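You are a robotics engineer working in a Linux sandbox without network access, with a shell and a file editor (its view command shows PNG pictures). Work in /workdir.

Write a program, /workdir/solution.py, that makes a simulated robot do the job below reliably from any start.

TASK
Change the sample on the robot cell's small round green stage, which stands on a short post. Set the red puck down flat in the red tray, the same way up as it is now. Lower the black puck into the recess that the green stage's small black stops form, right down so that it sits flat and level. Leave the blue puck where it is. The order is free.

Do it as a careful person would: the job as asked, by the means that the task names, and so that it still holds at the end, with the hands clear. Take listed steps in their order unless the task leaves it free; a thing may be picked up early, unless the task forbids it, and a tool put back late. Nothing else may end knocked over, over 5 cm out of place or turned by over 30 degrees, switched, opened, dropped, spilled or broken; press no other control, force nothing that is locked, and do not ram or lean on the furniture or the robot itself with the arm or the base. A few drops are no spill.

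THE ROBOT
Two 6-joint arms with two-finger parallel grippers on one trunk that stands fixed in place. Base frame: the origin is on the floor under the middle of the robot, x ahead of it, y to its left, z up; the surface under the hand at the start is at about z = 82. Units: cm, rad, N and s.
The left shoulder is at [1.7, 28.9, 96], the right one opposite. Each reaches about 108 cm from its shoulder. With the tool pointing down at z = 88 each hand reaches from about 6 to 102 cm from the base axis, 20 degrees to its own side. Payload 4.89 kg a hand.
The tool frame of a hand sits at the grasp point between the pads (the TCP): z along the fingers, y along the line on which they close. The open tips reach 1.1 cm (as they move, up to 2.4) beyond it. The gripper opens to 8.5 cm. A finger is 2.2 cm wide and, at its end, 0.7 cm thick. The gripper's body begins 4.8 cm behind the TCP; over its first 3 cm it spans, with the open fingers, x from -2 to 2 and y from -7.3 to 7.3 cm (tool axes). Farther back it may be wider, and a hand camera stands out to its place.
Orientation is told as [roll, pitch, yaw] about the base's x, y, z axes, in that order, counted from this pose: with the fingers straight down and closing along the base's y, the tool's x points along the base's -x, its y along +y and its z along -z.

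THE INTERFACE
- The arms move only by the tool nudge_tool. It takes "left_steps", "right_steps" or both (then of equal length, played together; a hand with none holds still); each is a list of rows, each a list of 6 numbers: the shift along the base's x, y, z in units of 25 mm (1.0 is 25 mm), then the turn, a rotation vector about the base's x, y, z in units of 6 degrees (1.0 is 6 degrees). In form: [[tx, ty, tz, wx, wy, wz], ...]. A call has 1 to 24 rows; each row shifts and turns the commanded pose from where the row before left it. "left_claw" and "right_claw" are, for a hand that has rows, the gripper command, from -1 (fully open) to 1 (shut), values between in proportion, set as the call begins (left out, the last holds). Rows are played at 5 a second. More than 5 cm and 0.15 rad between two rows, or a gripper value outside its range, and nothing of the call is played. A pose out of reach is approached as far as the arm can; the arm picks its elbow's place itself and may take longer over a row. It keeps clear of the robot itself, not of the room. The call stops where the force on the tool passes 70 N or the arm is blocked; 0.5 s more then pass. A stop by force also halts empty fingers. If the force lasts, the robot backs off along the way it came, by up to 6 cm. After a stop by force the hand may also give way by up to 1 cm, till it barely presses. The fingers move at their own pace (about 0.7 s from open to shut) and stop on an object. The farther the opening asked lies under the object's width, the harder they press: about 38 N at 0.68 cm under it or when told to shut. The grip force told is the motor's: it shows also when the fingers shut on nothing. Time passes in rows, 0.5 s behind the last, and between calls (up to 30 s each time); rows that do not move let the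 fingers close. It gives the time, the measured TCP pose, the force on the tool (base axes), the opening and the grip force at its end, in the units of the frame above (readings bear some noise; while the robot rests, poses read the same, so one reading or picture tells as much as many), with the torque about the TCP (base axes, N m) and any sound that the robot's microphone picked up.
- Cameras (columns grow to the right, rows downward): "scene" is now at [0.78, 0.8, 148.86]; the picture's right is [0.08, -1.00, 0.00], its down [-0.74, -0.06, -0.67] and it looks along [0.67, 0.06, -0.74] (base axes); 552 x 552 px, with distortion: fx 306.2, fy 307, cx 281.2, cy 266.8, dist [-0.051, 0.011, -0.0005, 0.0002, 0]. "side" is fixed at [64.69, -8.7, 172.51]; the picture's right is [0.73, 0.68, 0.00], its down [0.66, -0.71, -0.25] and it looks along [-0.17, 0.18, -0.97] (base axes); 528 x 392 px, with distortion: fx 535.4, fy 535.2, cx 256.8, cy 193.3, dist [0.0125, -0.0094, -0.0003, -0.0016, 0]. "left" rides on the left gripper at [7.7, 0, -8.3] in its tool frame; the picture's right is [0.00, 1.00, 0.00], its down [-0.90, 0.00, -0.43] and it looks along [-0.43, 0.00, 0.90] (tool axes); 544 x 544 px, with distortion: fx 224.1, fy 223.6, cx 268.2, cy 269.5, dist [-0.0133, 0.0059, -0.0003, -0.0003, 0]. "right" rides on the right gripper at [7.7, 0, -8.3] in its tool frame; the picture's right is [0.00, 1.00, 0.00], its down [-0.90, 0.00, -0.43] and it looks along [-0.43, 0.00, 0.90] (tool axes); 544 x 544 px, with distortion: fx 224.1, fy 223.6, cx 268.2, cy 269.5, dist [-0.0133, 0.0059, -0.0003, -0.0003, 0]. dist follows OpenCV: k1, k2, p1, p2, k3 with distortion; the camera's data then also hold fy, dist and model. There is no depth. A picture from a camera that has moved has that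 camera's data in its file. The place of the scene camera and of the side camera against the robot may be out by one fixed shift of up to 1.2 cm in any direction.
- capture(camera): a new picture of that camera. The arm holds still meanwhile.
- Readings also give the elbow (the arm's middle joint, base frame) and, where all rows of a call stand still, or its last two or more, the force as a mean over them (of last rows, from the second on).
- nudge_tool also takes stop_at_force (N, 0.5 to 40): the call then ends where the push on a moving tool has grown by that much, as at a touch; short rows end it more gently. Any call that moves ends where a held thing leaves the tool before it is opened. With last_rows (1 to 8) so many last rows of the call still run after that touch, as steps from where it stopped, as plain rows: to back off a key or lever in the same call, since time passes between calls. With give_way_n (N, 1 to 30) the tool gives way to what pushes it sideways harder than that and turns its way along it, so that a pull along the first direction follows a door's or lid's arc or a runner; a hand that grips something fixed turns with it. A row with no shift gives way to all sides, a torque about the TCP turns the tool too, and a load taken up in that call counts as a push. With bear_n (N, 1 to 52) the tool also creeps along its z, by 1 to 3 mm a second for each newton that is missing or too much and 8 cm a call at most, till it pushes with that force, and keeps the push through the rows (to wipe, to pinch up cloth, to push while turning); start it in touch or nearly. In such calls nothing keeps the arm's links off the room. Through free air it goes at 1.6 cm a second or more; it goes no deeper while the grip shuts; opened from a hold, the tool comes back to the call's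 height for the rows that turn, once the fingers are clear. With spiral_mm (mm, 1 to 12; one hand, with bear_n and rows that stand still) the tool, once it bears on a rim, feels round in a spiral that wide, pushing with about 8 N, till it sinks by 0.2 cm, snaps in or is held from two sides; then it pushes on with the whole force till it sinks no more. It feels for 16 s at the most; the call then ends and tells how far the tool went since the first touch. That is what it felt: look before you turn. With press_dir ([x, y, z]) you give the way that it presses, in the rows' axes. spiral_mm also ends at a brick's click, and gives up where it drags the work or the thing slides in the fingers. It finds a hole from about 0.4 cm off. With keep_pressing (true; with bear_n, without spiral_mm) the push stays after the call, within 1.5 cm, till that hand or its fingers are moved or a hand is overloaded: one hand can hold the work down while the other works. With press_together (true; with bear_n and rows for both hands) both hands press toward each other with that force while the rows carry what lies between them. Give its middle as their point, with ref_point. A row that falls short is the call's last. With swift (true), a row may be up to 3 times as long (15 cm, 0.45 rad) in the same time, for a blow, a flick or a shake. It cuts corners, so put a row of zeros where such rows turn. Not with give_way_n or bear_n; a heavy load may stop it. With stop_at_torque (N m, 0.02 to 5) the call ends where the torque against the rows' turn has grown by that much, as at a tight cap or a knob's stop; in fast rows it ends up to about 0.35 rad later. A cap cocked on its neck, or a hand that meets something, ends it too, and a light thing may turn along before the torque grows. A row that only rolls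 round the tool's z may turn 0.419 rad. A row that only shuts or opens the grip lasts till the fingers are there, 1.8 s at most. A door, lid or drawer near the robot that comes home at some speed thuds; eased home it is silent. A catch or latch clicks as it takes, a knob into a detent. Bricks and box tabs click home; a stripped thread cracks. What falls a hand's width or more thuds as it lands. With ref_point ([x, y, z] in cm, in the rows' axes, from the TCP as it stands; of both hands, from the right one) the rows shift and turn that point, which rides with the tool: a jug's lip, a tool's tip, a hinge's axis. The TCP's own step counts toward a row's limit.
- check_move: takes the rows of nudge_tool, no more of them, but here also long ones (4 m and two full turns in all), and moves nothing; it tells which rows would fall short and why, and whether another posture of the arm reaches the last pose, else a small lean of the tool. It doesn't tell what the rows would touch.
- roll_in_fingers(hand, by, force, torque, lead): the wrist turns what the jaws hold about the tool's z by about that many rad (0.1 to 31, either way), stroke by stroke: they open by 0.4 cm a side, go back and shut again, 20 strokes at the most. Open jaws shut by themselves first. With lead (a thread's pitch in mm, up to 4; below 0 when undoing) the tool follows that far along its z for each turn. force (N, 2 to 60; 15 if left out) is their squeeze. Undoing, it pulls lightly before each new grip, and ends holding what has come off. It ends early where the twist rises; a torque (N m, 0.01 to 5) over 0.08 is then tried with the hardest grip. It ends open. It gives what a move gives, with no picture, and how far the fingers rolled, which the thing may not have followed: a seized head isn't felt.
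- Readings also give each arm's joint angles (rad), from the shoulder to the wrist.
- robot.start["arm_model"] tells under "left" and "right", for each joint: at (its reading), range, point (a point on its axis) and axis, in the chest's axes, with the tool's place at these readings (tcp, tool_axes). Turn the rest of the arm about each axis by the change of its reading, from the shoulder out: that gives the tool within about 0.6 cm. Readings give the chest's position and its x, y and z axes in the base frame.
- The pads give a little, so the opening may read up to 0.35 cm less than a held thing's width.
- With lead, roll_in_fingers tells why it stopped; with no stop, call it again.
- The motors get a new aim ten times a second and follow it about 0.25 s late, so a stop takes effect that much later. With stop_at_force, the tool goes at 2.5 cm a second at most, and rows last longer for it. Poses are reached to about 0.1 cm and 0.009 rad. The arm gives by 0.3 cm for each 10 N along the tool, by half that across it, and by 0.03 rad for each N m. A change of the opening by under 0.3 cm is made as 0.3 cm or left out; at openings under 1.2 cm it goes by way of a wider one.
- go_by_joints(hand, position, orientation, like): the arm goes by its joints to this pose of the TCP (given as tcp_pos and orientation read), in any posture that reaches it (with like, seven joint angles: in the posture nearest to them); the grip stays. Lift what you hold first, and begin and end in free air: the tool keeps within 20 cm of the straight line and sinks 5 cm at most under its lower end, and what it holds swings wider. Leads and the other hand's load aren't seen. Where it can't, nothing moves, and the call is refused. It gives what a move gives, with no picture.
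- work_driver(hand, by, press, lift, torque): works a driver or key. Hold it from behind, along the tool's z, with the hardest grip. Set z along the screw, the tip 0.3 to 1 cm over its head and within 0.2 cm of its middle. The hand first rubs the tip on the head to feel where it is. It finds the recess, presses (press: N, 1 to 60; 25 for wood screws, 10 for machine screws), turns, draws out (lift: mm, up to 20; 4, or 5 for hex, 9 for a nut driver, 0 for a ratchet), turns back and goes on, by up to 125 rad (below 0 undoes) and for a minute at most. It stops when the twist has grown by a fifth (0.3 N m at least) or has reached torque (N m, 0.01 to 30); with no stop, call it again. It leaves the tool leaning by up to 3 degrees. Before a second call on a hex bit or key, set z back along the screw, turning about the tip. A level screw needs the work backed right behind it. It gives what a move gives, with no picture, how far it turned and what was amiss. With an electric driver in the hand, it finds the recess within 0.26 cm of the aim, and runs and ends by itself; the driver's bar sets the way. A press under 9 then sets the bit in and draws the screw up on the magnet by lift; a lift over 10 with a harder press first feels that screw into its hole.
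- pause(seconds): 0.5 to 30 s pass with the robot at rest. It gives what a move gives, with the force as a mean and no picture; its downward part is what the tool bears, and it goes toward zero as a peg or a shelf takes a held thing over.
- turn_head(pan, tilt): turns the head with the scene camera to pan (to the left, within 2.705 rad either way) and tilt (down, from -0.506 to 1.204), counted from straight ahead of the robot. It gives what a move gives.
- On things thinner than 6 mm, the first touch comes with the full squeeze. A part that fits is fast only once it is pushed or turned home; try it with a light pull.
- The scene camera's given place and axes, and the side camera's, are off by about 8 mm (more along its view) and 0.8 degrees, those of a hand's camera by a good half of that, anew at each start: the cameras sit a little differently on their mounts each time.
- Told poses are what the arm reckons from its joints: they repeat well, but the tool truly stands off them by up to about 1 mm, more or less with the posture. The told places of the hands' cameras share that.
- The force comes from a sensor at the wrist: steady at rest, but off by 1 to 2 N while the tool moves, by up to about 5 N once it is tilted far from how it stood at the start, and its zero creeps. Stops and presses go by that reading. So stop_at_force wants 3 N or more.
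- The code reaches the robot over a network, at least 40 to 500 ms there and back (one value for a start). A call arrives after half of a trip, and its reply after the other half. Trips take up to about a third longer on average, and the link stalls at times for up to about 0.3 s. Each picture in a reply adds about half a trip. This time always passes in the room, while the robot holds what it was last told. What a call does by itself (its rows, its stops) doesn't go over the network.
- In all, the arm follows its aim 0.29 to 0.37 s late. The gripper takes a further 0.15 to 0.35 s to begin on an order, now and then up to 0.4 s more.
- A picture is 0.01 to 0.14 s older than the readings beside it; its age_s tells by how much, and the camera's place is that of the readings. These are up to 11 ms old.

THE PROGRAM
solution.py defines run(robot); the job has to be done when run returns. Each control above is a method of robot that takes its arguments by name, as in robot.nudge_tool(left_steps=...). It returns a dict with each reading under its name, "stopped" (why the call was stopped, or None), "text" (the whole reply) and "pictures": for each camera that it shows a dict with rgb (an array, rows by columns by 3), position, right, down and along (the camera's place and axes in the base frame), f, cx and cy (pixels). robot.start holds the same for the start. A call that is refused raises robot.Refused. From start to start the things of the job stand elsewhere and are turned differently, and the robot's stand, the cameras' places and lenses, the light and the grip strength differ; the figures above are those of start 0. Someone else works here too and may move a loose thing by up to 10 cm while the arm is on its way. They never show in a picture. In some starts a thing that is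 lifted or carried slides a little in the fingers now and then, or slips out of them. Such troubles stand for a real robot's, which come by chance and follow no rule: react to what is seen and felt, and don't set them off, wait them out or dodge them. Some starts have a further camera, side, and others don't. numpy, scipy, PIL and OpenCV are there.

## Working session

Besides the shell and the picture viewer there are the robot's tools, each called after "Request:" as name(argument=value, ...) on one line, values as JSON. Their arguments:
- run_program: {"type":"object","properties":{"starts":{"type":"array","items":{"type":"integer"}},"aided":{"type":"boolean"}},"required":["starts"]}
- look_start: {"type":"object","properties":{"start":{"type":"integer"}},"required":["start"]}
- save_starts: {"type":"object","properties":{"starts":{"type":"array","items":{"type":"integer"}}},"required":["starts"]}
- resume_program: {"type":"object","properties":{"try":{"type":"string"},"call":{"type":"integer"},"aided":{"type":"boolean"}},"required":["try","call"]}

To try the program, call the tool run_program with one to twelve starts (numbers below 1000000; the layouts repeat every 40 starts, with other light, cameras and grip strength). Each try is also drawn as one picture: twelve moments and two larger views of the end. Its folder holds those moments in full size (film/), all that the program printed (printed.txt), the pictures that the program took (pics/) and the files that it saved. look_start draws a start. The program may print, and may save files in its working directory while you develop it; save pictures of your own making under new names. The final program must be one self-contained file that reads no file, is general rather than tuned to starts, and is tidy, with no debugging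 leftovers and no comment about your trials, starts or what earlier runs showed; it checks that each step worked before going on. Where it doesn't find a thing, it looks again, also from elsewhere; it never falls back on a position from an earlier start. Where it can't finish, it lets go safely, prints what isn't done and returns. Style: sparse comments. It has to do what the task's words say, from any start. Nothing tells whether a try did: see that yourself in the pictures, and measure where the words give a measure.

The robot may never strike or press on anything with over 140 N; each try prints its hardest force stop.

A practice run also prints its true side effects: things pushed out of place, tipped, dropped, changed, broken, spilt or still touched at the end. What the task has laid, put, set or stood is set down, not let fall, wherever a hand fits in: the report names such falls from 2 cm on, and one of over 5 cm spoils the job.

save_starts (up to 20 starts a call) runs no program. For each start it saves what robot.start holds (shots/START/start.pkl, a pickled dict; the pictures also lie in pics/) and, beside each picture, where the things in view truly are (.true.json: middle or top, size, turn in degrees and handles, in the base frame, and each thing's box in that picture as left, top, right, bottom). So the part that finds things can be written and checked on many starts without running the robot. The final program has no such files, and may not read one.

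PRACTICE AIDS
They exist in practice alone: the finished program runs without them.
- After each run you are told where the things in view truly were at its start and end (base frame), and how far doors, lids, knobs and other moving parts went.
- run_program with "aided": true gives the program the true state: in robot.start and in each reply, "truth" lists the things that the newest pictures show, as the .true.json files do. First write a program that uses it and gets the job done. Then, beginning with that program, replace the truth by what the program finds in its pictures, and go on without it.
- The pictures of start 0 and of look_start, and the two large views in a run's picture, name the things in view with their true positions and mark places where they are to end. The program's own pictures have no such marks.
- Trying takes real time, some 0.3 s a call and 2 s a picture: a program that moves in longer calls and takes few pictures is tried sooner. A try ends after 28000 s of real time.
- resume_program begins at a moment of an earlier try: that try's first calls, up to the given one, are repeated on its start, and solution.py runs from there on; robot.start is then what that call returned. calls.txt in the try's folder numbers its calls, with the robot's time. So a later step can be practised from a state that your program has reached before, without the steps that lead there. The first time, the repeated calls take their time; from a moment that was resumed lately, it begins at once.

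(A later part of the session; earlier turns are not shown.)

View /workdir/v/a1.png

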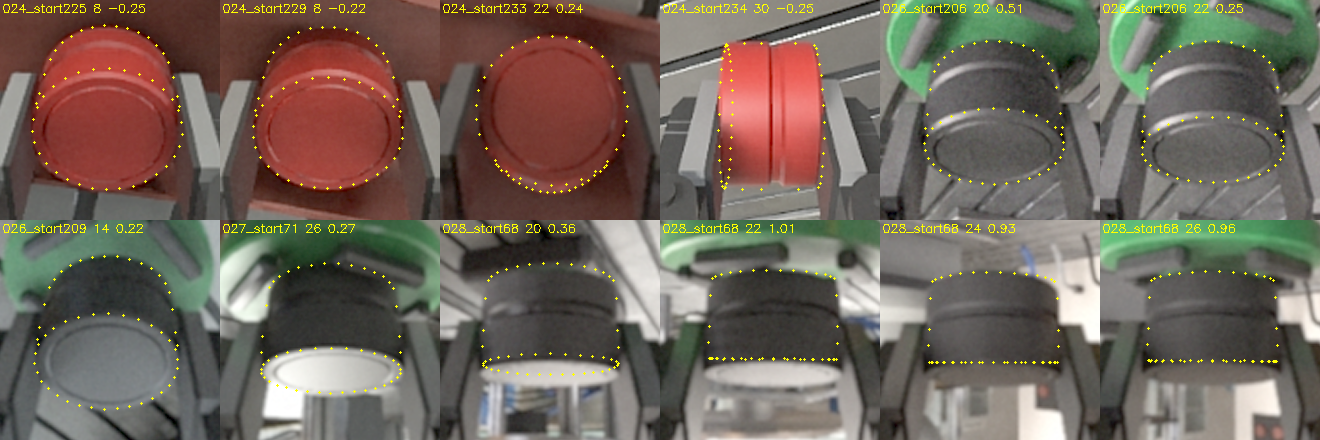

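```bash
cd /workdir && cat build.sh bd.sh ed.py && wc -l src/*.py && cat src/a_geom.py
```

```text
#!/bin/sh
cd /workdir; cat src/a_geom.py src/b_vision.py src/c_job.py ${1:+src/$1.py} > solution.py; python -m py_compile solution.py && wc -l solution.py
#!/bin/sh
cd /workdir; cat src/d_spy.py src/${1:-drop}_tail.py > src/d_drop.py; ./build.sh d_drop
class F:
    def __init__(s,p): s.p='/workdir/src/'+{'a':'a_geom','b':'b_vision','c':'c_job','d':'d_spy'}[p]+'.py'; s.s=open(s.p).read()
    def sub(s,a,b):
        assert s.s.count(a)==1,(s.s.count(a),a); s.s=s.s.replace(a,b); open(s.p,'w').write(s.s); return s
    def cut(s,a,b,new):
        i=s.s.index(a); j=s.s.index(b,i) if b else len(s.s); s.s=s.s[:i]+new+s.s[j:]; open(s.p,'w').write(s.s); return s
   431 src/a_geom.py
   459 src/b_vision.py
   524 src/c_job.py
    17 src/corner_tail.py
   126 src/d_collect.py
    69 src/d_drop.py
    53 src/d_spy.py
    21 src/drop_tail.py
    16 src/far_tail.py
   343 src/old_b_vision.py
     6 src/one_tail.py
  2065 total
"""Change the sample on the green stage: red puck into the red tray, black puck into the recess.

Lengths are cm. A hand pose is (x, y, z, yaw, lean); lean tips the tool about the line on which
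the fingers close. A solid is an upright prism (x, y, yaw, half x, half y, rounding, foot, top).
"""
import heapq
from collections import namedtuple
from contextlib import suppress

import cv2
import numpy as np
from scipy.optimize import least_squares
from scipy.spatial.transform import Rotation

HANDS = ("left", "right")
THINGS = ("tray", "red", "blue", "black")
CHANNELS = ("red", "green", "blue")
UP = np.array([0.0, 0.0, 1.0])
TOOL_DOWN = np.diag([-1.0, 1.0, -1.0])

TABLE_Z = 82.0
PUCK_R, PUCK_H, PUCK_RING, PUCK_GROOVE, PUCK_BEVEL = 2.0, 2.5, 1.59, 0.11, 0.033
STAGE_RISE, STAGE_R, STAGE_THICK, POST_R = 8.0, 3.6, 0.65, 1.4
STOP_HALF, STOP_H, RECESS_PLAY = (0.25, 1.2), 0.6, 0.3
TRAY_HALF, TRAY_H, TRAY_WALL, TRAY_FLOOR = np.array([7.0, 4.25]), 2.5, 0.5, 0.4
SLOT_PITCH = 4.0
LOOSE_H = 3.4

# The cell's fittings as boxes (x0, x1, y0, y1, foot, top), measured from the foot of the stage;
# x runs along the table's slots, away from the control panel.
FITTINGS = np.array([
    [-26.3, 40.3, -50.0, -25.8, 0.0, 0.9],      # conveyor: base plate
    [-8.4, -2.0, -41.0, -28.4, 0.0, 16.2],      # supports and motor
    [2.5, 9.5, -41.0, -28.6, 0.0, 11.0],
    [1.8, 10.4, -41.0, -27.3, 9.8, 18.7],
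    [14.4, 17.1, -31.0, -27.9, 0.0, 20.0],
    [19.2, 24.8, -41.0, -29.0, 0.0, 18.3],
    [-15.5, 34.0, -43.0, -31.5, 18.5, 23.2],    # belt
    [-14.5, 4.5, -38.5, -33.6, 22.0, 27.4],     # pusher and its hoses
    [-3.0, 12.0, -50.0, -36.0, 0.0, 28.5],
    [-23.5, -14.2, -46.5, -32.4, 0.0, 29.0],    # columns
    [31.0, 40.0, -47.0, -32.4, 0.0, 24.0],
    [-21.5, -15.0, -12.0, -8.4, 0.0, 12.3],     # sensors
    [-25.0, -18.2, -22.7, -19.0, 0.0, 13.4],
    [-28.0, -21.5, -1.7, 2.0, 0.0, 13.4],
    [-20.7, -14.4, 8.8, 12.7, 0.0, 11.3],
    [-31.0, -22.0, 19.0, 50.0, 0.0, 14.2],
    [-22.0, 8.0, 33.0, 62.0, 0.0, 23.0],        # second stage and funnel
    [8.0, 36.0, 40.0, 64.0, 0.0, 34.0],         # cabinet
    [28.0, 52.0, 9.0, 34.0, 0.0, 75.0],         # the cell's robot
    [4.0, 30.0, 14.0, 29.0, 59.0, 85.0],
    [7.0, 15.0, 18.0, 25.2, 42.0, 60.0],
    [19.9, 27.0, -17.4, -4.6, 0.0, 3.4],        # teach pendant
    [27.0, 40.5, -18.3, -4.6, 0.0, 3.4],
    [-4.1, 4.1, -4.1, 4.1, 0.0, 0.7],           # foot of the stage
])
WORK_AREA = (-16.0, 27.0, -26.0, 8.0)
TABLE_AREA = (-31.0, 45.0, -31.0, 45.0)

UPPER_ARM, FOREARM, UPPER_OFFSET, WRIST_OFFSET, WRIST_LINK, HAND_LENGTH = 42.5, 39.2, 13.8, 13.3, 10.0, 24.2
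MAX_STRETCH, MAX_TWIST, MAX_LEAN = 80.6, 2.75, 1.15
CAMERA_AT = np.array([7.7, 0.0, -8.3])
CAMERA_AXES = np.array([[0.0, -0.903, -0.43], [1.0, 0.0, 0.0], [0.0, -0.43, 0.903]])
FULL_OPEN, SQUEEZE, FINGER_HALF = 8.5, 1.2, 1.1
SAFE_Z, PARK, HOVER = 122.0, np.array([32.0, 38.0, 126.0, 0.0, 0.0]), 5.0

# How well an outline has to match, and the prices by which moves are compared.
FAINT, SURE = 0.2, 0.33
REGRIP_PRICE, SWAP_PRICE, FAIR_PRICE, SLIDE_PRICE, DEAD_END_PRICE = 1.0, 1.5, 2.2, 2.5, 12.0
PATIENCE, RETRIES = 16, 5

Move = namedtuple("Move", "price held take put goal")


class Trouble(Exception):
    """A step did not work out; the job goes on from a fresh look."""
    weight = 1


class Impasse(Trouble):
    """Trouble that another try is less likely to mend."""
    weight = 5


def unit(v):
    return v / (np.linalg.norm(v, axis=-1, keepdims=True) + 1e-9)


def wrap(angle):
    return (angle + np.pi) % (2 * np.pi) - np.pi


def heading(angle):
    return np.stack([np.cos(angle), np.sin(angle), np.zeros_like(angle)], -1)


def turn_z(angle):
    return Rotation.from_rotvec([0.0, 0.0, angle]).as_matrix()


def grid(*axes):
    return np.stack(np.meshgrid(*axes, indexing="ij"), -1).reshape(-1, len(axes))


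def raised(poses, by):
    return poses + np.array([0.0, 0.0, by, 0.0, 0.0])


def tool_axes(poses):
    ahead, side = heading(poses[..., 3]), heading(poses[..., 3] + np.pi / 2)
    along = ahead * np.sin(poses[..., 4:]) - UP * np.cos(poses[..., 4:])
    return np.stack([np.cross(side, along), side, along], -1)


def beyond_corner(u, v):
    return np.sqrt(np.maximum(u, 0) ** 2 + np.maximum(v, 0) ** 2) + np.minimum(np.maximum(u, v), 0)


def gap(points, solids, radii=0.0, headroom=1.0):
    """Signed distance from each point or ball to the nearest solid; room above a solid counts headroom-fold."""
    x, y, z, radii = (np.asarray(values, np.float32) for values in (*np.moveaxis(points, -1, 0), radii))
    least = np.full(x.shape, 99.0, np.float32)
    for cx, cy, yaw, hx, hy, rounding, foot, top in np.asarray(solids, np.float32):
        c, s = np.cos(yaw), np.sin(yaw)
        u, v = abs((x - cx) * c + (y - cy) * s) - hx, abs((y - cy) * c - (x - cx) * s) - hy
        flat, tall = beyond_corner(u, v) - rounding, np.maximum(foot - z, z - top)
        least = np.minimum(least, np.maximum(beyond_corner(flat, tall) - radii, headroom * (z - top - radii)))
    return least


def in_sight(eye, points, solids):
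    steps = np.linspace(0.03, 0.9, 30)[:, None]
    rays = points[..., None, :] + (eye - points)[..., None, :] * steps
    return gap(rays, solids).min(-1) > 0.1


def floor_under(points, solids, ceiling):
    """The height of the table, or of the highest solid below the ceiling, at each point."""
    floors = np.array(points[..., 2])
    for solid in solids:
        if solid[7] < ceiling + 1:
            covered = gap(points, [[*solid[:6], -999, 999]]) < 0
            floors[covered] = np.maximum(floors[covered], min(solid[7], ceiling))
    return floors


def slab(top):
    return [0, 0, 0, 300, 300, 0, 0, top]


def tip_reach(width):
    return np.sqrt(5.715 ** 2 - (width / 2 - 0.51) ** 2) - 3.28


def finger_balls(width):
    """The fingers' ends as balls (x, y, z, radius) in the tool frame."""
    tip, pad = tip_reach(width), width / 2
    balls = [(x, pad + 0.35, tip - 0.35, 0.4) for x in (-0.8, 0, 0.8)]
    balls += [(x, pad + 0.65, tip - back, 0.7) for x in (-0.55, 0.55) for back in (1.25, 2.2, 3.1)]
    return np.array(balls + [(x, -y, z, r) for x, y, z, r in balls])


def gripper_balls(width):
    """The rest of the hand, with its camera, as balls in the tool frame."""
    tip, pad = tip_reach(width), width / 2
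    balls = [(x, pad + 1.0, tip - 4.8, 1.2) for x in (-0.7, 0.7)]
    for t in (0.0, 0.33, 0.67, 1.0):
        balls.append((0, (pad + 1.8) * (1 - t) + 5.9 * t, (tip - 5.4) * (1 - t) - 8.2 * t, 1.55))
    balls += [(0, 2.3, -6.8, 2.1), (-4.5, 0.7, -9.7, 1.5), (-4.5, 0.7, -12.0, 1.5)]
    balls += [(x, -y, z, r) for x, y, z, r in balls]
    balls += [(0, 0, -6.8, 2.1), (8.15, 0, -9.4, 2.1), (5.4, 0, -11.2, 1.1), (0, 0, -10.5, 3.8), (0, 0, -13.5, 4.0)]
    return np.array(balls + [(0, 0, -back, 4.3) for back in (16.5, 19.5, 22.5, 26.0)])


def rim_basis(axis):
    first = unit(np.cross(axis, [0.0, 1.0, 0.0] if abs(axis[1]) < 0.8 else UP))
    return first, np.cross(axis, first)


def ring(axis, count):
    first, second = rim_basis(axis)
    angles = np.linspace(0, 2 * np.pi, count, endpoint=False)[:, None]
    return first * np.cos(angles) + second * np.sin(angles)


def tumbled_axes():
    """Ways in which a fallen puck may rest: flat, propped up on something or on its side."""
    propped = unit(heading(np.radians(np.arange(0, 360, 45))) + 1.2 * UP)
    return np.r_[[UP], propped, heading(np.radians(np.arange(0, 180, 20)))]


class Puck:
    """A puck's middle and the direction of its top face."""

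    def __init__(self, centre, axis=UP):
        self.centre, self.axis = np.array(centre, float), unit(np.array(axis, float))

    @property
    def tilt(self):
        return np.arccos(min(abs(self.axis[2]), 1.0))

    @property
    def lying(self):
        return self.tilt > np.pi / 4

    @property
    def half_height(self):
        return PUCK_H / 2 * np.cos(self.tilt) + PUCK_R * np.sin(self.tilt)

    @property
    def width(self):
        """Between the fingers, for a puck in the tool frame."""
        return PUCK_H if abs(self.axis[1]) > 0.5 else 2 * PUCK_R

    def rim(self):
        return self.centre + ring(self.axis, 8) * PUCK_R

    def solids(self):
        x, y, z = self.centre
        shape = (np.arctan2(self.axis[1], self.axis[0]), PUCK_H / 2, PUCK_R, 0) if self.lying else (0, 0, 0, PUCK_R)
        return [[x, y, *shape, z - self.half_height, z + self.half_height]]

    def balls(self):
        rims = [self.centre + ring(self.axis, 8) * (PUCK_R - 0.2) + self.axis * end for end in (-1.05, 1.05)]
        return np.c_[np.concatenate(rims), np.full(16, 0.3)]

    def seen_from(self, origin, axes):
        return Puck((self.centre - origin) @ axes, self.axis @ axes)

    def placed(self, origin, axes):
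        return Puck(origin + axes @ self.centre, axes @ self.axis)


class Tray:
    def __init__(self, foot, yaw):
        self.foot, self.yaw = np.array(foot, float), yaw

    @property
    def centre(self):
        return self.foot + UP * TRAY_H / 2

    def border(self, margin, height):
        square = np.r_[grid(np.linspace(-1, 1, 14), [-1, 1], [1]), grid([-1, 1], np.linspace(-0.8, 0.8, 8), [1])]
        return self.foot + square * np.r_[TRAY_HALF + margin, height] @ turn_z(self.yaw).T

    def solids(self):
        walls = [[*self.foot[:2], self.yaw, *TRAY_HALF, 0, self.foot[2], self.foot[2] + TRAY_FLOOR]]
        for k in (0, 1):
            half = np.where(np.arange(2) == k, TRAY_WALL / 2, TRAY_HALF)
            for sign in (-1, 1):
                middle = self.foot + turn_z(self.yaw)[:, k] * sign * (TRAY_HALF[k] - TRAY_WALL / 2)
                walls.append([*middle[:2], self.yaw, *half, 0, self.foot[2], self.foot[2] + TRAY_H])
        return walls

    def inside(self, point):
        """How far a point lies within the end walls and within the side walls."""
        return TRAY_HALF - TRAY_WALL - abs((point - self.foot) @ turn_z(self.yaw))[:2]


class Cell:
    """The foot of the stage and the direction of the table's slots."""

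    def __init__(self, foot, yaw):
        self.foot, self.yaw = np.array(foot, float), yaw

    @property
    def seat(self):
        return self.foot + UP * STAGE_RISE

    def points(self, area, step, height=0.0):
        local = grid(np.arange(area[0], area[1], step), np.arange(area[2], area[3], step), [height])
        return self.foot + local @ turn_z(self.yaw).T

    def fittings(self):
        middle = np.c_[FITTINGS[:, :2].mean(1), FITTINGS[:, 2:4].mean(1)] @ turn_z(self.yaw)[:2, :2].T
        half = (FITTINGS[:, [1, 3]] - FITTINGS[:, [0, 2]]) / 2
        ones = np.ones(len(FITTINGS))
        return np.c_[middle + self.foot[:2], ones * self.yaw, half, ones * 0, FITTINGS[:, 4:] + self.foot[2]].tolist()

    def stage(self):
        x, y, z = self.seat
        stops = [[*(self.seat + heading(way) * (PUCK_R + RECESS_PLAY + STOP_HALF[0]))[:2], way, *STOP_HALF, 0, z, z + STOP_H]
                 for way in self.yaw + np.arange(4) * np.pi / 2]
        return stops + [[x, y, 0, 0, 0, POST_R, self.foot[2], z], [x, y, 0, 0, 0, STAGE_R, z - STAGE_THICK, z]]


class Arm:
    """Reach and clearance of one arm, for many poses at a time."""

    def __init__(self, hand, start):
        model = start["arm_model"][hand]
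        self.base = np.array(start["chest position"]) + np.array(model["point"][0]) @ np.array(start["chest axes"])
        self.inward = -np.sign(self.base[1])

    def bearing(self, point):
        way = point[..., :2] - self.base[:2]
        offset = np.arcsin(np.minimum(WRIST_OFFSET / np.linalg.norm(way, axis=-1), 1))
        return np.arctan2(way[..., 1], way[..., 0]) - self.inward * offset

    def unwind(self, poses):
        poses = np.array(poses, float)
        bearing = self.bearing(poses)
        poses[..., 3] = bearing + wrap(poses[..., 3] - bearing)
        return poses

    def joints(self, poses):
        along = tool_axes(poses)[..., 2]
        wrist = poses[..., :3] - HAND_LENGTH * along
        bearing = self.bearing(wrist)
        left = heading(bearing + np.pi / 2)
        bend = wrist - WRIST_LINK * unit(np.cross(along, left))
        return wrist, bend, bend - self.inward * WRIST_OFFSET * left, bearing

    def spare_reach(self, poses):
        """Stretch left over; below zero where the arm cannot take the pose."""
        _, _, end, bearing = self.joints(poses)
        stretch = np.linalg.norm(end - self.base, axis=-1)
        fine = (abs(poses[..., 3] - bearing) < MAX_TWIST) & (stretch > 25)
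        return np.where(fine, MAX_STRETCH - stretch, -9.0)

    def link_balls(self, poses):
        wrist, bend, end, bearing = self.joints(poses)
        left = heading(bearing + np.pi / 2)
        way = unit(end - self.base)
        stretch = np.minimum(np.linalg.norm(end - self.base, axis=-1, keepdims=True), UPPER_ARM + FOREARM)
        near = (UPPER_ARM ** 2 - FOREARM ** 2 + stretch ** 2) / (2 * stretch)
        elbow = self.base + way * near + np.cross(way, left) * np.sqrt(np.maximum(UPPER_ARM ** 2 - near ** 2, 0))
        offset = self.inward * UPPER_OFFSET * left
        links = [(wrist, bend, np.linspace(0, 1.2, 4), 4.4), (bend, end, np.linspace(0.2, 0.7, 3), 4.8),
                 (end, elbow, np.array([0.0, 1.0]), 7.0), (end, elbow, np.linspace(0.12, 0.88, 9), 5.2),
                 (elbow, elbow + offset, np.linspace(0.4, 1.1, 3), 6.5),
                 (elbow + offset, self.base + offset, np.linspace(0.1, 0.6, 5), 6.0)]
        centres = [a[:, None] + (b - a)[:, None] * t[:, None] for a, b, t, _ in links]
        return np.concatenate(centres, 1), np.concatenate([np.full(len(t), r) for _, _, t, r in links])

    def clearance(self, poses, width, solids, extra=(), headroom=1.0):
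        """Least gap to the solids; the headroom is for the fingertips and for the extra balls near them."""
        axes = tool_axes(poses)

        def least(balls, factor):
            return gap(poses[:, None, :3] + balls[:, :3] @ axes.transpose(0, 2, 1), solids, balls[:, 3], factor).min(1)

        centres, radii = self.link_balls(poses)
        gaps = [least(np.array([*finger_balls(width), *extra]), headroom), least(gripper_balls(width), 1.0),
                gap(centres, solids, radii + 0.8).min(1)]
        return np.where(self.spare_reach(poses) < 0, -9.0, np.min(gaps, 0))


def pose_distance(a, b):
    return np.linalg.norm((a - b) * [1, 1, 1, 9, 20], axis=-1)


def line(start, goal, step):
    count = int(pose_distance(start, goal) / step) + 2
    return np.linspace(start, goal, count)


def find_path(start, goal, clearance, rng):
    """Shortest chain of straight moves that keeps a margin, or None."""
    ends = np.array([start, goal])
    near = [raised(ends, by) for by in (2.5, 5, 9, 14, 20)]
    near += [ends - np.c_[tool_axes(ends)[..., 2] * by, np.zeros((2, 2))] for by in (5, 10, 16)]
    between = start + rng.uniform(-0.1, 1.1, (300, 5)) * (goal - start)
    between += rng.normal(0, 1, (300, 5)) * [7, 7, 5, 0.4, 0.15] + [-3, 0, 6, 0, 0.05]
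    pool = np.concatenate(near + [between])
    pool_gaps, end_gaps = clearance(pool), clearance(ends)
    for margin in (1.8, 1.0, 0.4):
        nodes = np.r_[ends, pool[pool_gaps > margin][:60]]
        to_goal = pose_distance(nodes, goal)
        queue, done, budget = [(0.0, 0.0, [0])], set(), 350
        while queue and budget:
            _, cost, chain = heapq.heappop(queue)
            if chain[-1] in done:
                continue
            if len(chain) > 1:
                budget -= 1
                poses = line(nodes[chain[-2]], nodes[chain[-1]], 1.0)
                # The margin tapers off toward an end that is itself in close quarters.
                ramps = end_gaps - 0.15 + 0.25 * np.maximum(pose_distance(poses[:, None], ends) - 2, 0)
                if (clearance(poses) < np.minimum(margin, ramps.min(1))).any():
                    continue
            if chain[-1] == 1:
                return nodes[chain[1:]]
            done.add(chain[-1])
            for k, step in enumerate(pose_distance(nodes, nodes[chain[-1]]) + 3):
                if k not in done:
                    heapq.heappush(queue, (cost + step + 1.3 * to_goal[k], cost + step, chain + [k]))
    return None


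def grips():
    """Ways to hold a puck, each as the puck in the tool frame, with a price."""
    tip, options = tip_reach(2 * PUCK_R), []
    # Across the wall at any lean, so deep that the tips just clear the ground, or else the stops.
    for lean in np.radians(np.arange(-180, 180, 10)):
        sin, cos = np.sin(lean), np.cos(lean)
        axis, price = -np.array([sin, 0.0, cos]), 0.3 * abs(sin) + 1.5 * max(abs(sin) - 0.42, 0)
        for bite, clear, surcharge in ((1.25, 0.35, 0.0), (0.75, STOP_H + 0.3, 0.25)):
            offset = (PUCK_H / 2 - clear - bite * abs(cos) - FINGER_HALF * abs(sin)) * (abs(cos) > np.cos(MAX_LEAN))
            options.append((Puck(UP * (tip - bite) + axis * np.sign(cos) * offset, axis), price + surcharge))
    # High on the wall, for close quarters in the tray, and by the faces of a lying puck.
    for sign in (-1, 1):
        options.append((Puck(UP * (tip + 0.4), sign * UP), 1.0))
        for out, price in ((-1.0, 0.5), (0.45, 1.0)):
            options.append((Puck(UP * (tip_reach(PUCK_H) + out), [0, sign, 0]), price))
    return options


def poses_for(held, puck):
    """The hand poses that bring a held puck to where this one is."""
    upright = np.arctan2(-held.axis[0], -held.axis[2])
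    polar, azimuth = np.arccos(puck.axis[2]), np.arctan2(puck.axis[1], puck.axis[0])
    if held.width == PUCK_H:
        turns = grid([azimuth - held.axis[1] * np.pi / 2], np.linspace(-1, 1, 7 * (puck.tilt > 1.3)))
    elif puck.tilt > 0.25:
        turns = np.array([[azimuth, upright - polar], [azimuth + np.pi, upright + polar]])
    else:
        turns = grid(np.radians(np.arange(0, 360, 10)), [upright + np.pi * (puck.axis[2] < 0)])
    poses = np.c_[np.tile(puck.centre, (len(turns), 1)), wrap(turns)]
    poses = poses[abs(poses[:, 4]) < MAX_LEAN]
    poses[:, :3] -= tool_axes(poses) @ held.centre
    return poses


def fingertip_poses(point):
    """The hand poses in which the lowest edge of the shut fingers is at this point."""
    turns = grid(np.radians(np.arange(0, 360, 10)), np.linspace(-1.1, 1.1, 23))
    poses = np.c_[np.tile(point, (len(turns), 1)), turns]
    edges = np.sign(poses[:, 4:]) * [FINGER_HALF, 0, 0] + UP * tip_reach(0.0)
    poses[:, :3] -= np.einsum("nij,nj->ni", tool_axes(poses), edges)
    return poses
```

```bash
cd /workdir && cat src/b_vision.py
```

```text
class View:
    """One picture with its camera; width is the opening of the fingers that show in it."""

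    def __init__(self, picture, width=None):
        self.told_eye = np.array(picture["position"], float)
        self.told_axes = np.stack([picture[k] for k in ("right", "down", "along")], 1)
        self.focal = np.array([picture["f"], picture.get("fy", picture["f"])])
        self.middle = np.array([picture["cx"], picture["cy"]])
        self.dist = picture.get("dist", np.zeros(5))
        self.width = width
        self.mount(np.zeros(6))
        rgb = np.asarray(picture["rgb"], np.float32) + 1
        upper = rgb[:len(rgb) * 3 // 5:3, ::3].reshape(-1, 3)
        paleness = upper.min(1) / upper.max(1)
        self.rgb = rgb / np.median(upper[paleness >= np.median(paleness)], 0)
        self.images = {}

    def mount(self, error):
        """Correct the told place by a shift and a turn in the camera's own axes."""
        self.eye = self.told_eye + self.told_axes @ error[:3]
        self.axes = self.told_axes @ Rotation.from_rotvec(error[3:]).as_matrix()
        return self

    def excess(self, colour):
        weights = np.where(np.arange(3) == CHANNELS.index(colour), 1.0, -0.5).astype(np.float32)
        return cv2.GaussianBlur(self.rgb @ weights, (0, 0), 0.8)

    def image(self, colour):
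        """A picture that is bright where things have this colour."""
        if colour not in self.images:
            rgb = cv2.GaussianBlur(self.rgb, (0, 0), 0.8)
            if colour == "black":
                tint = np.maximum(np.ptp(rgb, axis=2) - 0.25 * rgb.max(2), 0)
                self.images[colour] = -0.5 * np.log(rgb.max(2) + 6 * tint + 0.08)
            else:
                k = CHANNELS.index(colour)
                excess = rgb[..., k] - np.delete(rgb, k, 2).max(2)
                self.images[colour] = np.sqrt(np.maximum(excess, 0) / np.maximum(rgb[..., k], 0.5) ** 0.5 + 0.05)
        return self.images[colour]

    def edges(self, blur):
        """Edges as vectors at twice their angle, and thin dark lines; both are evened out to a strength near 1."""
        if blur not in self.images:
            shade = cv2.GaussianBlur(2 * np.sqrt(self.rgb + 0.05), (0, 0), blur)
            gx, gy = (cv2.Sobel(shade, cv2.CV_32F, *order, scale=1 / 8) for order in ((1, 0), (0, 1)))
            twice, bend = ((gx + 1j * gy) ** 2).mean(2), cv2.Laplacian(shade.mean(2), cv2.CV_32F)
            size, around = np.sqrt(abs(twice)) + 1e-6, disc(2.5 * blur).astype(np.uint8)
            twice /= size * (cv2.dilate(size, around) + 0.006 / blur ** 0.5)
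            self.images[blur] = np.dstack([twice.real, twice.imag]), bend / (cv2.dilate(abs(bend), around) + 0.015)
        return self.images[blur]

    def scale(self, point):
        return self.focal[0] / max((point - self.eye) @ self.axes[:, 2], 1.0)

    def centred(self, point):
        return unit(point - self.eye) @ self.axes[:, 2] > 0.85 and self.scale(point) > 8

    def project(self, points):
        local = (points - self.eye) @ self.axes
        flat = np.clip(local[..., :2] / np.maximum(local[..., 2:], 0.01), -2, 2)
        x, y = flat[..., 0], flat[..., 1]
        k1, k2, p1, p2, k3 = self.dist
        r2 = x * x + y * y
        radial = 1 + r2 * (k1 + r2 * (k2 + r2 * k3))
        bent = np.stack([x * radial + 2 * p1 * x * y + p2 * (r2 + 2 * x * x),
                         y * radial + 2 * p2 * x * y + p1 * (r2 + 2 * y * y)], -1)
        return bent * self.focal + self.middle

    def shows(self, points, solids=()):
        pixels = self.project(points)
        shown = ((pixels > 4) & (pixels < np.array(self.rgb.shape[1::-1]) - 5)).all(-1)
        if self.width is not None:
            shown &= past_fingers((pixels - self.middle) / self.focal, self.width)
        return shown & in_sight(self.eye, points, solids) if len(solids) else shown

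    def coloured(self, colour, points):
        rgb = sample(cv2.GaussianBlur(self.rgb, (0, 0), 1.5), self.project(points))
        tint = np.ptp(rgb, axis=-1) / (rgb.max(-1) + 0.15)
        return tint < 0.22 if colour == "black" else (tint > 0.22) & (rgb.argmax(-1) == CHANNELS.index(colour))


def past_fingers(slopes, width):
    across, down = abs(slopes[..., 0]), slopes[..., 1]
    inner = width / 2 / 12.6
    return (down < 0.64) & ((down < 0.1 + 0.5 * np.maximum(across - inner - 0.15, 0)) | (across < inner + 0.12 * down - 0.02))


def sample(image, pixels):
    flat = pixels.reshape(-1, 2).astype(np.float32)
    padded = np.resize(flat, (len(flat) // 512 + 1, 512, 2))
    values = cv2.remap(image, padded, None, cv2.INTER_LINEAR, borderMode=cv2.BORDER_REPLICATE)
    return values.reshape(-1, *image.shape[2:])[:len(flat)].reshape(pixels.shape[:-1] + image.shape[2:])


def disc(radius, size=None):
    size = int(np.ceil(size or radius))
    return (np.hypot(*np.mgrid[-size:size + 1, -size:size + 1]) <= radius).astype(np.float32)


class TopView:
    """A picture redrawn on a level plane."""

    def __init__(self, view, cell, area, step, height, solids=()):
        self.step = step
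        self.points = cell.points(area, step, height).reshape(len(np.arange(area[0], area[1], step)), -1, 3)
        self.view, self.pixels = view, view.project(self.points)
        self.valid = view.shows(self.points).astype(np.float32)
        if len(solids):
            free = in_sight(view.eye, self.points[::3, ::3], solids).repeat(3, 0).repeat(3, 1)
            self.valid *= free[:self.valid.shape[0], :self.valid.shape[1]]

    def image(self, colour):
        return sample(self.view.image(colour), self.pixels)

    def mean(self, image, kernel):
        """Mean of the shown pixels under the kernel, and the share of it that is shown."""
        share, total = (cv2.filter2D(i, -1, kernel / kernel.sum(), borderType=cv2.BORDER_CONSTANT)
                        for i in (self.valid, image * self.valid))
        return total / np.maximum(share, 0.02), share

    def contrast(self, image, inner, near, far):
        inside, shown = self.mean(image, disc(inner / self.step))
        outside, around = self.mean(image, disc(far / self.step) - disc(near / self.step, far / self.step))
        return np.where((shown > 0.55) & (around > 0.25), inside - outside, 0)

    def peaks(self, score, floor, count, points=None):
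        tops = (score > floor) & (score >= cv2.dilate(score, disc(2.0 / self.step).astype(np.uint8)))
        order = np.argsort(-score[tops])[:count]
        return list(zip(score[tops][order], (self.points if points is None else points)[tops][order]))


def stage_guesses(view, cell, area):
    """Round green patches at the height of the stage, best first."""
    top = TopView(view, cell, area, 0.4, STAGE_RISE)
    green = top.contrast(np.minimum(top.image("green"), 0.65), STAGE_R, STAGE_R + 0.8, STAGE_R + 2.6)
    loaded = np.minimum(np.maximum(top.image("green"), top.image("red")), 0.65)
    filled = top.contrast(loaded, STAGE_R, STAGE_R + 0.8, STAGE_R + 2.6)
    return top.peaks(np.where(green > 0.02, green + filled, 0).astype(np.float32), 0.12, 3)


def slot_direction(views, cell):
    """The direction of the table's slots that points away from the robot."""
    angles = np.radians(np.arange(-90, 90, 0.25)) + np.arctan2(cell.foot[1], cell.foot[0])
    power = np.zeros(len(angles))
    for view in views:
        top = TopView(view, cell, (-24, 24, -24, 24), 0.5, 0.0)
        dark, offsets = top.image("black"), (top.points - cell.foot)[top.valid > 0]
        ripple = np.clip(dark - top.mean(dark, disc(SLOT_PITCH / 0.5))[0], -0.3, 0.3)[top.valid > 0]
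        ripple *= np.maximum(1 - (offsets ** 2).sum(1) / 24 ** 2, 0)
        phase = (offsets @ heading(angles + np.pi / 2).T * 2 * np.pi / SLOT_PITCH).astype(np.float32)
        power += np.hypot(ripple @ np.cos(phase), ripple @ np.sin(phase))
    return angles[power.argmax()]


def cylinder_outline(radius, height):
    """Gives the silhouette, as points and tangents in the body's axes, for an eye in those axes."""
    radial = ring(UP, 64)
    tangent = np.cross(UP, radial)

    def outline(eye):
        wall = radial @ eye > radius
        parts = []
        for end in (-1, 1):
            keep = wall != (end * eye[2] > height / 2)
            parts.append(np.c_[radial[keep] * radius + UP * end * height / 2, tangent[keep]])
        count = int(10 * height / radius * np.linalg.norm(unit(eye)[:2]))
        for k in np.flatnonzero(wall != np.roll(wall, 1)):
            heights = np.linspace(-height / 2, height / 2, count + 2)[1:-1, None]
            parts.append(np.c_[radial[k] * radius + UP * heights, np.tile(UP, (count, 1))])
        return np.hsplit(np.concatenate(parts), 2)
    return outline


def box_outline(half):
    def outline(eye):
        parts = []
        for k in range(3):
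            i, j = (k + 1) % 3, (k + 2) % 3
            for a, b in grid([-1, 1], [-1, 1]):
                if (a * eye[i] > half[i]) != (b * eye[j] > half[j]) and half[k] > 2:
                    edge = np.zeros((int(4 * half[k]), 6))
                    edge[:, k] = np.linspace(0.5 - half[k], half[k] - 0.5, len(edge))
                    edge[:, i], edge[:, j], edge[:, 3 + k] = a * half[i], b * half[j], 1
                    parts.append(edge)
        return np.hsplit(np.concatenate(parts), 2)
    return outline


def find_edges(image, pixels, normals, reach):
    """Where the image falls most steeply along each outward normal, and by how much."""
    offsets = np.arange(-reach - 0.5, reach + 1, 0.5)
    line_points = pixels[:, None] + normals[:, None] * offsets[:, None]
    fall = sample(image, line_points - 1.25 * normals[:, None]) - sample(image, line_points + 1.25 * normals[:, None])
    before, at, after = fall[:, :-2], fall[:, 1:-1], fall[:, 2:]
    merit = np.where((at >= before) & (at > after), at, 0) * np.exp(-0.7 * (offsets[1:-1] / reach) ** 2)
    rows, best = np.arange(len(pixels)), merit.argmax(1)
    before, at, after = before[rows, best], at[rows, best], after[rows, best]
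    shift = offsets[1:-1][best] + np.clip(0.25 * (after - before) / np.maximum(2 * at - before - after, 1e-6), -0.5, 0.5)
    return pixels + normals * shift[:, None], np.where(merit[rows, best] > 0, at, 0)


def fit_outline(view, image, outline, place, start, spread, reaches, solids):
    """Pull a body's silhouette onto the edges of an image in which it is bright.

    place(values) gives the body's middle and axes, start and spread are the values' prior, and
    reaches are the search lengths. Gives the values, the share of the silhouette that lies on an
    edge and the share that is in sight.
    """
    values, spread = np.array(start), np.array(spread)

    def pixels_of(points, trial):
        middle, axes = place(trial)
        return view.project(middle + points @ axes.T)

    def misses(trial):
        return ((pixels_of(points, trial) - edges) * normals).sum(1)[falls > 0.04]

    for reach in reaches:
        middle, axes = place(values)
        points, tangents = outline((view.eye - middle) @ axes)
        shown = view.shows(middle + points @ axes.T, solids)
        if shown.sum() < 16:
            return values, 0.0, 0.0
        points, pixels = points[shown], pixels_of(points[shown], values)
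        normals = unit(pixels_of(points + 0.05 * tangents[shown], values) - pixels)[:, ::-1] * [1, -1]
        normals *= np.sign(((pixels - view.project(middle)) * normals).sum(1))[:, None]
        span = max(2.0, round(reach * view.scale(middle)))
        edges, falls = find_edges(image, pixels, normals, span)
        for tolerance in np.maximum(0.7, span * np.array([0.5, 0.3, 0.2, 0.15])):
            miss = misses(values)
            slopes = np.stack([misses(values + 0.01 * step) - miss for step in np.diag(spread)], 1) / 0.01
            weights = 0.5 / (1 + (miss / tolerance) ** 2) ** 2
            system = slopes.T @ (slopes * weights[:, None]) + np.eye(len(values))
            values = values - spread * np.linalg.solve(system, slopes.T @ (weights * miss) + (values - start) / spread)
    return values, (abs(misses(values)) < 1.3).sum() / len(shown), shown.mean()


def find_stage(view, cell, area):
    """The seat of the stage as this view sees it, or None."""
    for _, guess in stage_guesses(view, cell, area):
        seat, met, shown = fit_outline(view, view.excess("green"), cylinder_outline(STAGE_R, STAGE_THICK),
                                       lambda values: (values - UP * STAGE_THICK / 2, np.eye(3)), guess, [2, 2, 0.7],
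                                       (1.0, 0.8, 0.5, 0.2), Puck(guess + UP * PUCK_H / 2).solids())
        if met > 0.65 * max(shown, 0.5) and abs(seat[2] - guess[2]) < 2.5:
            return seat
    return None


def calibrate(sightings):
    """The seat of the stage and the error in a hand camera's mount, from sightings from several sides."""
    seen = [(view, (seat - view.eye) @ view.axes) for view, seat in sightings]
    start = np.r_[sightings[-1][1][:2], TABLE_Z + STAGE_RISE, np.zeros(6)]

    def misses(values):
        parts = [(values - start) / np.r_[9, 9, 0.03, [0.4] * 3, [0.006] * 3]]
        for view, local in seen:
            view.mount(values[3:])
            parts.append(((values[:3] - view.eye) @ view.axes - local) / [0.04, 0.04, 0.03 + (local[2] / 75) ** 2])
        return np.concatenate(parts)

    values = least_squares(misses, start, loss="soft_l1", x_scale="jac").x
    return values[:3], values[3:], np.sqrt(np.mean(misses(values)[len(start):] ** 2))


def fit_tray(view, guess, solids):
    values, red = np.r_[guess.centre[:2], guess.yaw], view.image("red")
    # The first, coarse pass is blind to edges within the red.
    for image, reaches in ((np.minimum(red, 0.48), (2.0, 1.0)), (red, (0.5, 0.25))):
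        values, met, shown = fit_outline(view, image, box_outline(np.r_[TRAY_HALF, TRAY_H / 2] - 0.05),
                                         lambda trial: (np.r_[trial[:2], guess.centre[2]], turn_z(trial[2])),
                                         values, [2, 2, 0.3], reaches, solids)
    return Tray(np.r_[values[:2], guess.foot[2]], values[2]), met / max(shown, 0.85) - 0.25


def find_tray(view, cell, solids):
    top = TopView(view, cell, TABLE_AREA, 0.4, TRAY_H / 2, solids)
    red = np.clip((top.image("red") - 0.33) / 0.1, 0, 1) * top.valid
    offsets = grid(*[np.arange(-24, 25) * 0.4] * 2, [0])
    guesses = []
    for yaw in np.radians(np.arange(0, 180, 10)):
        beyond = (abs(offsets @ turn_z(yaw))[:, :2] - TRAY_HALF).max(1).reshape(49, 49)
        inside, around = np.float32(beyond < 0), np.float32((beyond >= 0) & (beyond < 2))
        score = cv2.filter2D(2 * red - top.valid, -1, inside) - cv2.filter2D(red, -1, around)
        guesses += [(share, point, yaw) for share, point in top.peaks(score / inside.sum(), 0.2, 1)]
    guesses.sort(key=lambda guess: -guess[0])
    fits = [fit_tray(view, Tray(point - UP * TRAY_H / 2, cell.yaw + yaw), solids) for _, point, yaw in guesses[:2]]
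    return max(fits, key=lambda fit: fit[1], default=(None, 0.0))


def tray_stays(view, tray, solids):
    """Whether red shows just within the tray's rim and not just beside it, as far as those are in sight."""
    within, beside = tray.border(-0.7, TRAY_H), tray.border(1.0, 0.0)
    screens = np.array(solids + tray.solids()) + [0, 0, 0, 0, 0, 0.5, 0, 0]
    inner, outer = (sample(view.image("red"), view.project(points)) for points in (within, beside))
    return (inner[view.shows(within, screens[:len(solids)])] < 0.3).sum() + (outer[view.shows(beside, screens)] > 0.38).sum() < 5


def puck_edges(eye, centres, axes):
    """The edges that the eye sees of each puck, with tangents and weights, and the ring on its near face."""
    way = eye - centres
    face = axes * np.sign((way * axes).sum(1, keepdims=True))
    radial = way - face * (way * face).sum(1, keepdims=True)
    off_axis = np.linalg.norm(radial, axis=1, keepdims=True)
    flank, slant = np.arccos(PUCK_R / np.maximum(off_axis, PUCK_R)), off_axis / np.linalg.norm(way, axis=1)[:, None]
    rim = np.linspace(-np.pi, np.pi, 32, endpoint=False) + 0 * flank
    angles = np.c_[rim, flank * np.linspace(-0.9, 0.9, 14), flank * np.repeat([-1, 1], 3)][..., None]
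    heights = np.r_[[1] * 32, [-1] * 14, [-0.6, 0.2, 0.6] * 2][:, None] * (PUCK_H / 2 - PUCK_BEVEL)
    radii = PUCK_R - np.r_[[1.5] * 46, [0.5] * 6][:, None] * PUCK_BEVEL
    outward = np.cos(angles) * unit(radial)[:, None] + np.sin(angles) * np.cross(face, unit(radial))[:, None]
    tangents = np.cross(face[:, None], outward)
    tangents[:, 46:] = face[:, None]
    far_rim = np.clip(4 * np.sqrt(np.maximum(1 - slant ** 2, 0)) - 0.6, 0.1, 1)
    weights = np.c_[np.where(abs(rim) < flank, 0.6 * slant, far_rim), np.tile(flank / 1.5, 14), np.tile(slant * flank, 6)]
    grooves = (centres + face * (PUCK_H / 2 - 0.02))[:, None] + outward[:, :32] * PUCK_RING
    return centres[:, None] + face[:, None] * heights + outward * radii, tangents, weights, grooves


def puck_merit(view, colour, centres, axes, blur, solids=()):
    """For each pose, how well the outline meets edges of all directions, and how clearly the ring shows."""
    points, tangents, weights, grooves = puck_edges(view.eye, centres, axes)
    edges, lines = view.edges(blur)
    pixels = view.project(points)
    wanted = -(unit(view.project(points + 0.05 * tangents) - pixels) @ [1, 1j]) ** 2
    found = sample(edges, pixels) @ [1, 1j]
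    hits = abs(found) * np.maximum((found * wanted.conj()).real / (abs(found) + 1e-6), 0) ** 3
    if colour == "black":
        dark, outward = view.image(colour), 1.5 * unit(pixels - view.project(centres)[:, None])
        hits *= np.where(sample(dark, pixels - outward) > sample(dark, pixels + outward), 1, 0.55)
    shown = view.shows(points, solids) * weights
    shown /= np.maximum(shown.sum(1), 0.75 * weights.sum(1))[:, None]
    outline = (hits * shown).sum(1)
    # Slots and corners match a round outline in two or four directions only.
    angular = sum(abs(((hits - outline[:, None]) * wanted ** order * shown).sum(1)) for order in (1, 2))
    return outline - 0.7 * angular, sample(lines, view.project(grooves)).mean(1)


def refine_puck(views, colour, puck, freedoms, steps, cost=None):
    """Climb to the best match along the freedoms, each a shift and a change of the axis."""
    state, span = np.r_[puck.centre, puck.axis], 2 if len(freedoms) < 5 else 1
    moves = grid(*[np.arange(-span, span + 1)] * len(freedoms)) @ freedoms
    for step in steps:
        trials = state + moves * step
        trials[:, 3:] = unit(trials[:, 3:])
        merit = -cost(trials) if cost else 0.0
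        for view in views:
            scale = view.scale(puck.centre)
            coarse = step * scale > 2
            outline, groove = puck_merit(view, colour, trials[:, :3], trials[:, 3:], 2.0 if coarse else 1.0)
            merit += (outline + groove * np.clip((scale - 7) / 10, 0, 0.5) * (not coarse)) / len(views)
        state = trials[merit.argmax()]
    return Puck(state[:3], state[3:]), merit.max()


def puck_match(view, colour, puck, solids):
    body = puck.centre + np.concatenate([ring(unit(view.eye - puck.centre), 12) * r for r in (0.6, 1.2)])
    coloured = view.coloured(colour, body).mean() > 0.6
    (outline,), (groove,) = puck_merit(view, colour, puck.centre[None], puck.axis[None], 1.0, solids)
    return (outline + 0.3 * max(groove - 0.1, 0) * (not puck.lying)) * coloured


def fit_puck(views, colour, guess, solids):
    """Refine a guess at a resting puck, and tell how well it matches."""
    freedoms = list(np.eye(6)[:2]) + [np.r_[0, 0, 0, 0.5 * np.cross(UP, guess.axis)]] * int(guess.tilt > 0.25)
    puck, _ = refine_puck(views, colour, guess, np.array(freedoms), (0.2, 0.12, 0.08, 0.05, 0.025))
    return puck, np.mean([puck_match(view, colour, puck, solids) for view in views])


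def measure_puck(views, colour, guesses, solids):
    """A puck's place and tilt from several views: resting on a face or on its side, unless they show otherwise."""
    steps = np.repeat([0.4, 0.22, 0.12, 0.06, 0.03], 3)
    fits = []
    for guess in guesses:
        freedoms = np.r_[np.eye(6)[:3], np.c_[np.zeros((2, 3)), 0.6 * np.array(rim_basis(guess.axis))]]
        fits += [refine_puck(views, colour, guess, freedoms, steps[first:]) for first in (0, 6)[:2 - bool(fits)]]
    free, _ = max(fits, key=lambda fit: fit[1])
    rest = Puck(np.r_[free.centre[:2], TABLE_Z], free.axis * (1 - UP if free.lying else UP))
    rest.centre[2] = floor_under(rest.centre[None], solids, free.centre[2] - 0.8)[0] + rest.half_height
    propped = abs(free.tilt - rest.tilt) * PUCK_R + free.centre[2] - rest.centre[2]
    return fit_puck(views, colour, free if propped > 0.4 * (1 + free.lying) else rest, solids)


def groove_share(view, centre, axis, radius):
    """How much of a circle near this one shows as a thin dark line."""
    shade = np.sqrt(view.rgb + 0.05).mean(2)
    centres = centre + grid(*[np.linspace(-0.16, 0.16, 9)] * 2) @ np.array(rim_basis(axis))
    inner, middle, outer = (sample(shade, view.project(centres[:, None] + ring(axis, 192) * (radius + by)))
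                            .reshape(-1, 12, 16).mean(2) for by in (-0.13, 0.0, 0.13))
    return (np.minimum(inner, outer) - middle > 0.016).mean(1).max()


def top_end(views, puck):
    """The direction of a puck's top: that face has a ring, and the groove round the wall is nearer the other."""
    axis, circle = puck.axis * (1 if puck.axis[2] >= 0 else -1), ring(puck.axis, 72)
    signs = []
    for view in views:
        lines, sight = view.edges(1.0)[1], unit(view.eye - puck.centre)
        if puck.tilt > 1.1:
            wall = puck.centre + circle[circle @ sight > 0.3] * PUCK_R
            low, high = (sample(lines, view.project(wall + axis * by)) for by in (-PUCK_GROOVE, PUCK_GROOVE))
            signs.append((low - high).sum())
        elif sight @ axis > 0.5:
            marked, plain = (groove_share(view, puck.centre + axis * PUCK_H / 2, axis, r) for r in (PUCK_RING, 1.1))
            signs.append(marked - plain - 0.17)
    return axis if sum(signs) >= 0 else -axis


def find_puck(views, colour, cell, solids, area, axes):
    """The best match in all views for a puck that rests on the table or on a low solid, with one of these axes."""
    top = TopView(views[0], cell, area, 0.3, 0.0)
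    floors = floor_under(top.points, solids, cell.seat[2])
    open_ground = gap(top.points + UP * PUCK_R, cell.fittings()) > 1.0
    flat, tumbled = [], []
    for axis in axes:
        shape = Puck(UP, axis)
        centres = np.dstack([top.points[..., :2], floors + shape.half_height])
        room, propped = gap(centres, solids), 0.2 < shape.tilt < 1.3
        likely = open_ground & (room > 1.1) & (room * propped < 2.4)
        for view in views:
            likely &= view.shows(centres) & view.coloured(colour, centres)
        score = np.float32(likely)
        for view in views:
            live = score > 0.08
            if live.any():
                parts = np.array_split(centres[live], live.sum() // 4000 + 1)
                merits = [puck_merit(view, colour, part, axis[None], 2.0)[0] for part in parts]
                score[live] = np.minimum(score[live], np.concatenate(merits))
        guesses = tumbled if shape.tilt > 0.2 else flat
        guesses += [(merit, Puck(centre, axis)) for merit, centre in top.peaks(score, 0.08, 8, centres)]
    tumbled.sort(key=lambda guess: -guess[0])
    pucks = [fit_puck(views, colour, guess, solids)[0] for _, guess in flat + tumbled[:20]]
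    fits = [(puck, min(puck_match(view, colour, puck, solids) for view in views)) for puck in pucks]
    return max(fits, key=lambda fit: fit[1], default=(None, 0.0))


def fit_held(view, frame, expected):
    """The puck in the fingers, in the tool frame: it may have slid and turned between the pads."""
    place, axes = frame
    before, side = expected.placed(place, axes), axes[:, 1]
    sight = unit(before.centre - view.eye)
    across, turn = np.cross(side, sight), np.cross(side, before.axis)
    pivot = -np.sign(sight @ before.axis) * PUCK_H / 2
    freedoms = np.array([np.r_[across, 0, 0, 0], np.r_[3 * sight, 0, 0, 0], 0.6 * np.r_[-pivot * turn, turn],
                         np.r_[0.5 * side, 0, 0, 0]])

    def cost(trials):
        shift = trials[:, :3] - before.centre
        odds = np.c_[shift @ np.cross(side, UP) / 0.25, np.maximum(shift[:, 2] / 0.25, -shift[:, 2] / 0.8),
                     np.linalg.norm(trials[:, 3:] - before.axis, axis=1) / 0.08]
        return np.log1p(odds ** 2) @ [0.025, 0.025, 0.06] + 0.01 * (shift @ side / 0.1) ** 2

    trials = np.r_[before.centre, before.axis] + grid(np.arange(-1.5, 1.5, 0.08), *[np.arange(-0.6, 0.61, 0.1)] * 2) @ freedoms[:3]
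    merit = puck_merit(view, None, trials[:, :3], unit(trials[:, 3:]), 2.0)[0] - cost(trials)
    starts = [before] + [Puck(trial[:3], trial[3:]) for trial in trials[np.argsort(-merit)[:3]]]
    puck, merit = max((refine_puck([view], None, start, freedoms, (0.05, 0.04, 0.025, 0.012), cost) for start in starts),
                      key=lambda fit: fit[1])
    held = puck.seen_from(place, axes)
    return Puck(held.centre * [1, 0, 1], held.axis), merit
```

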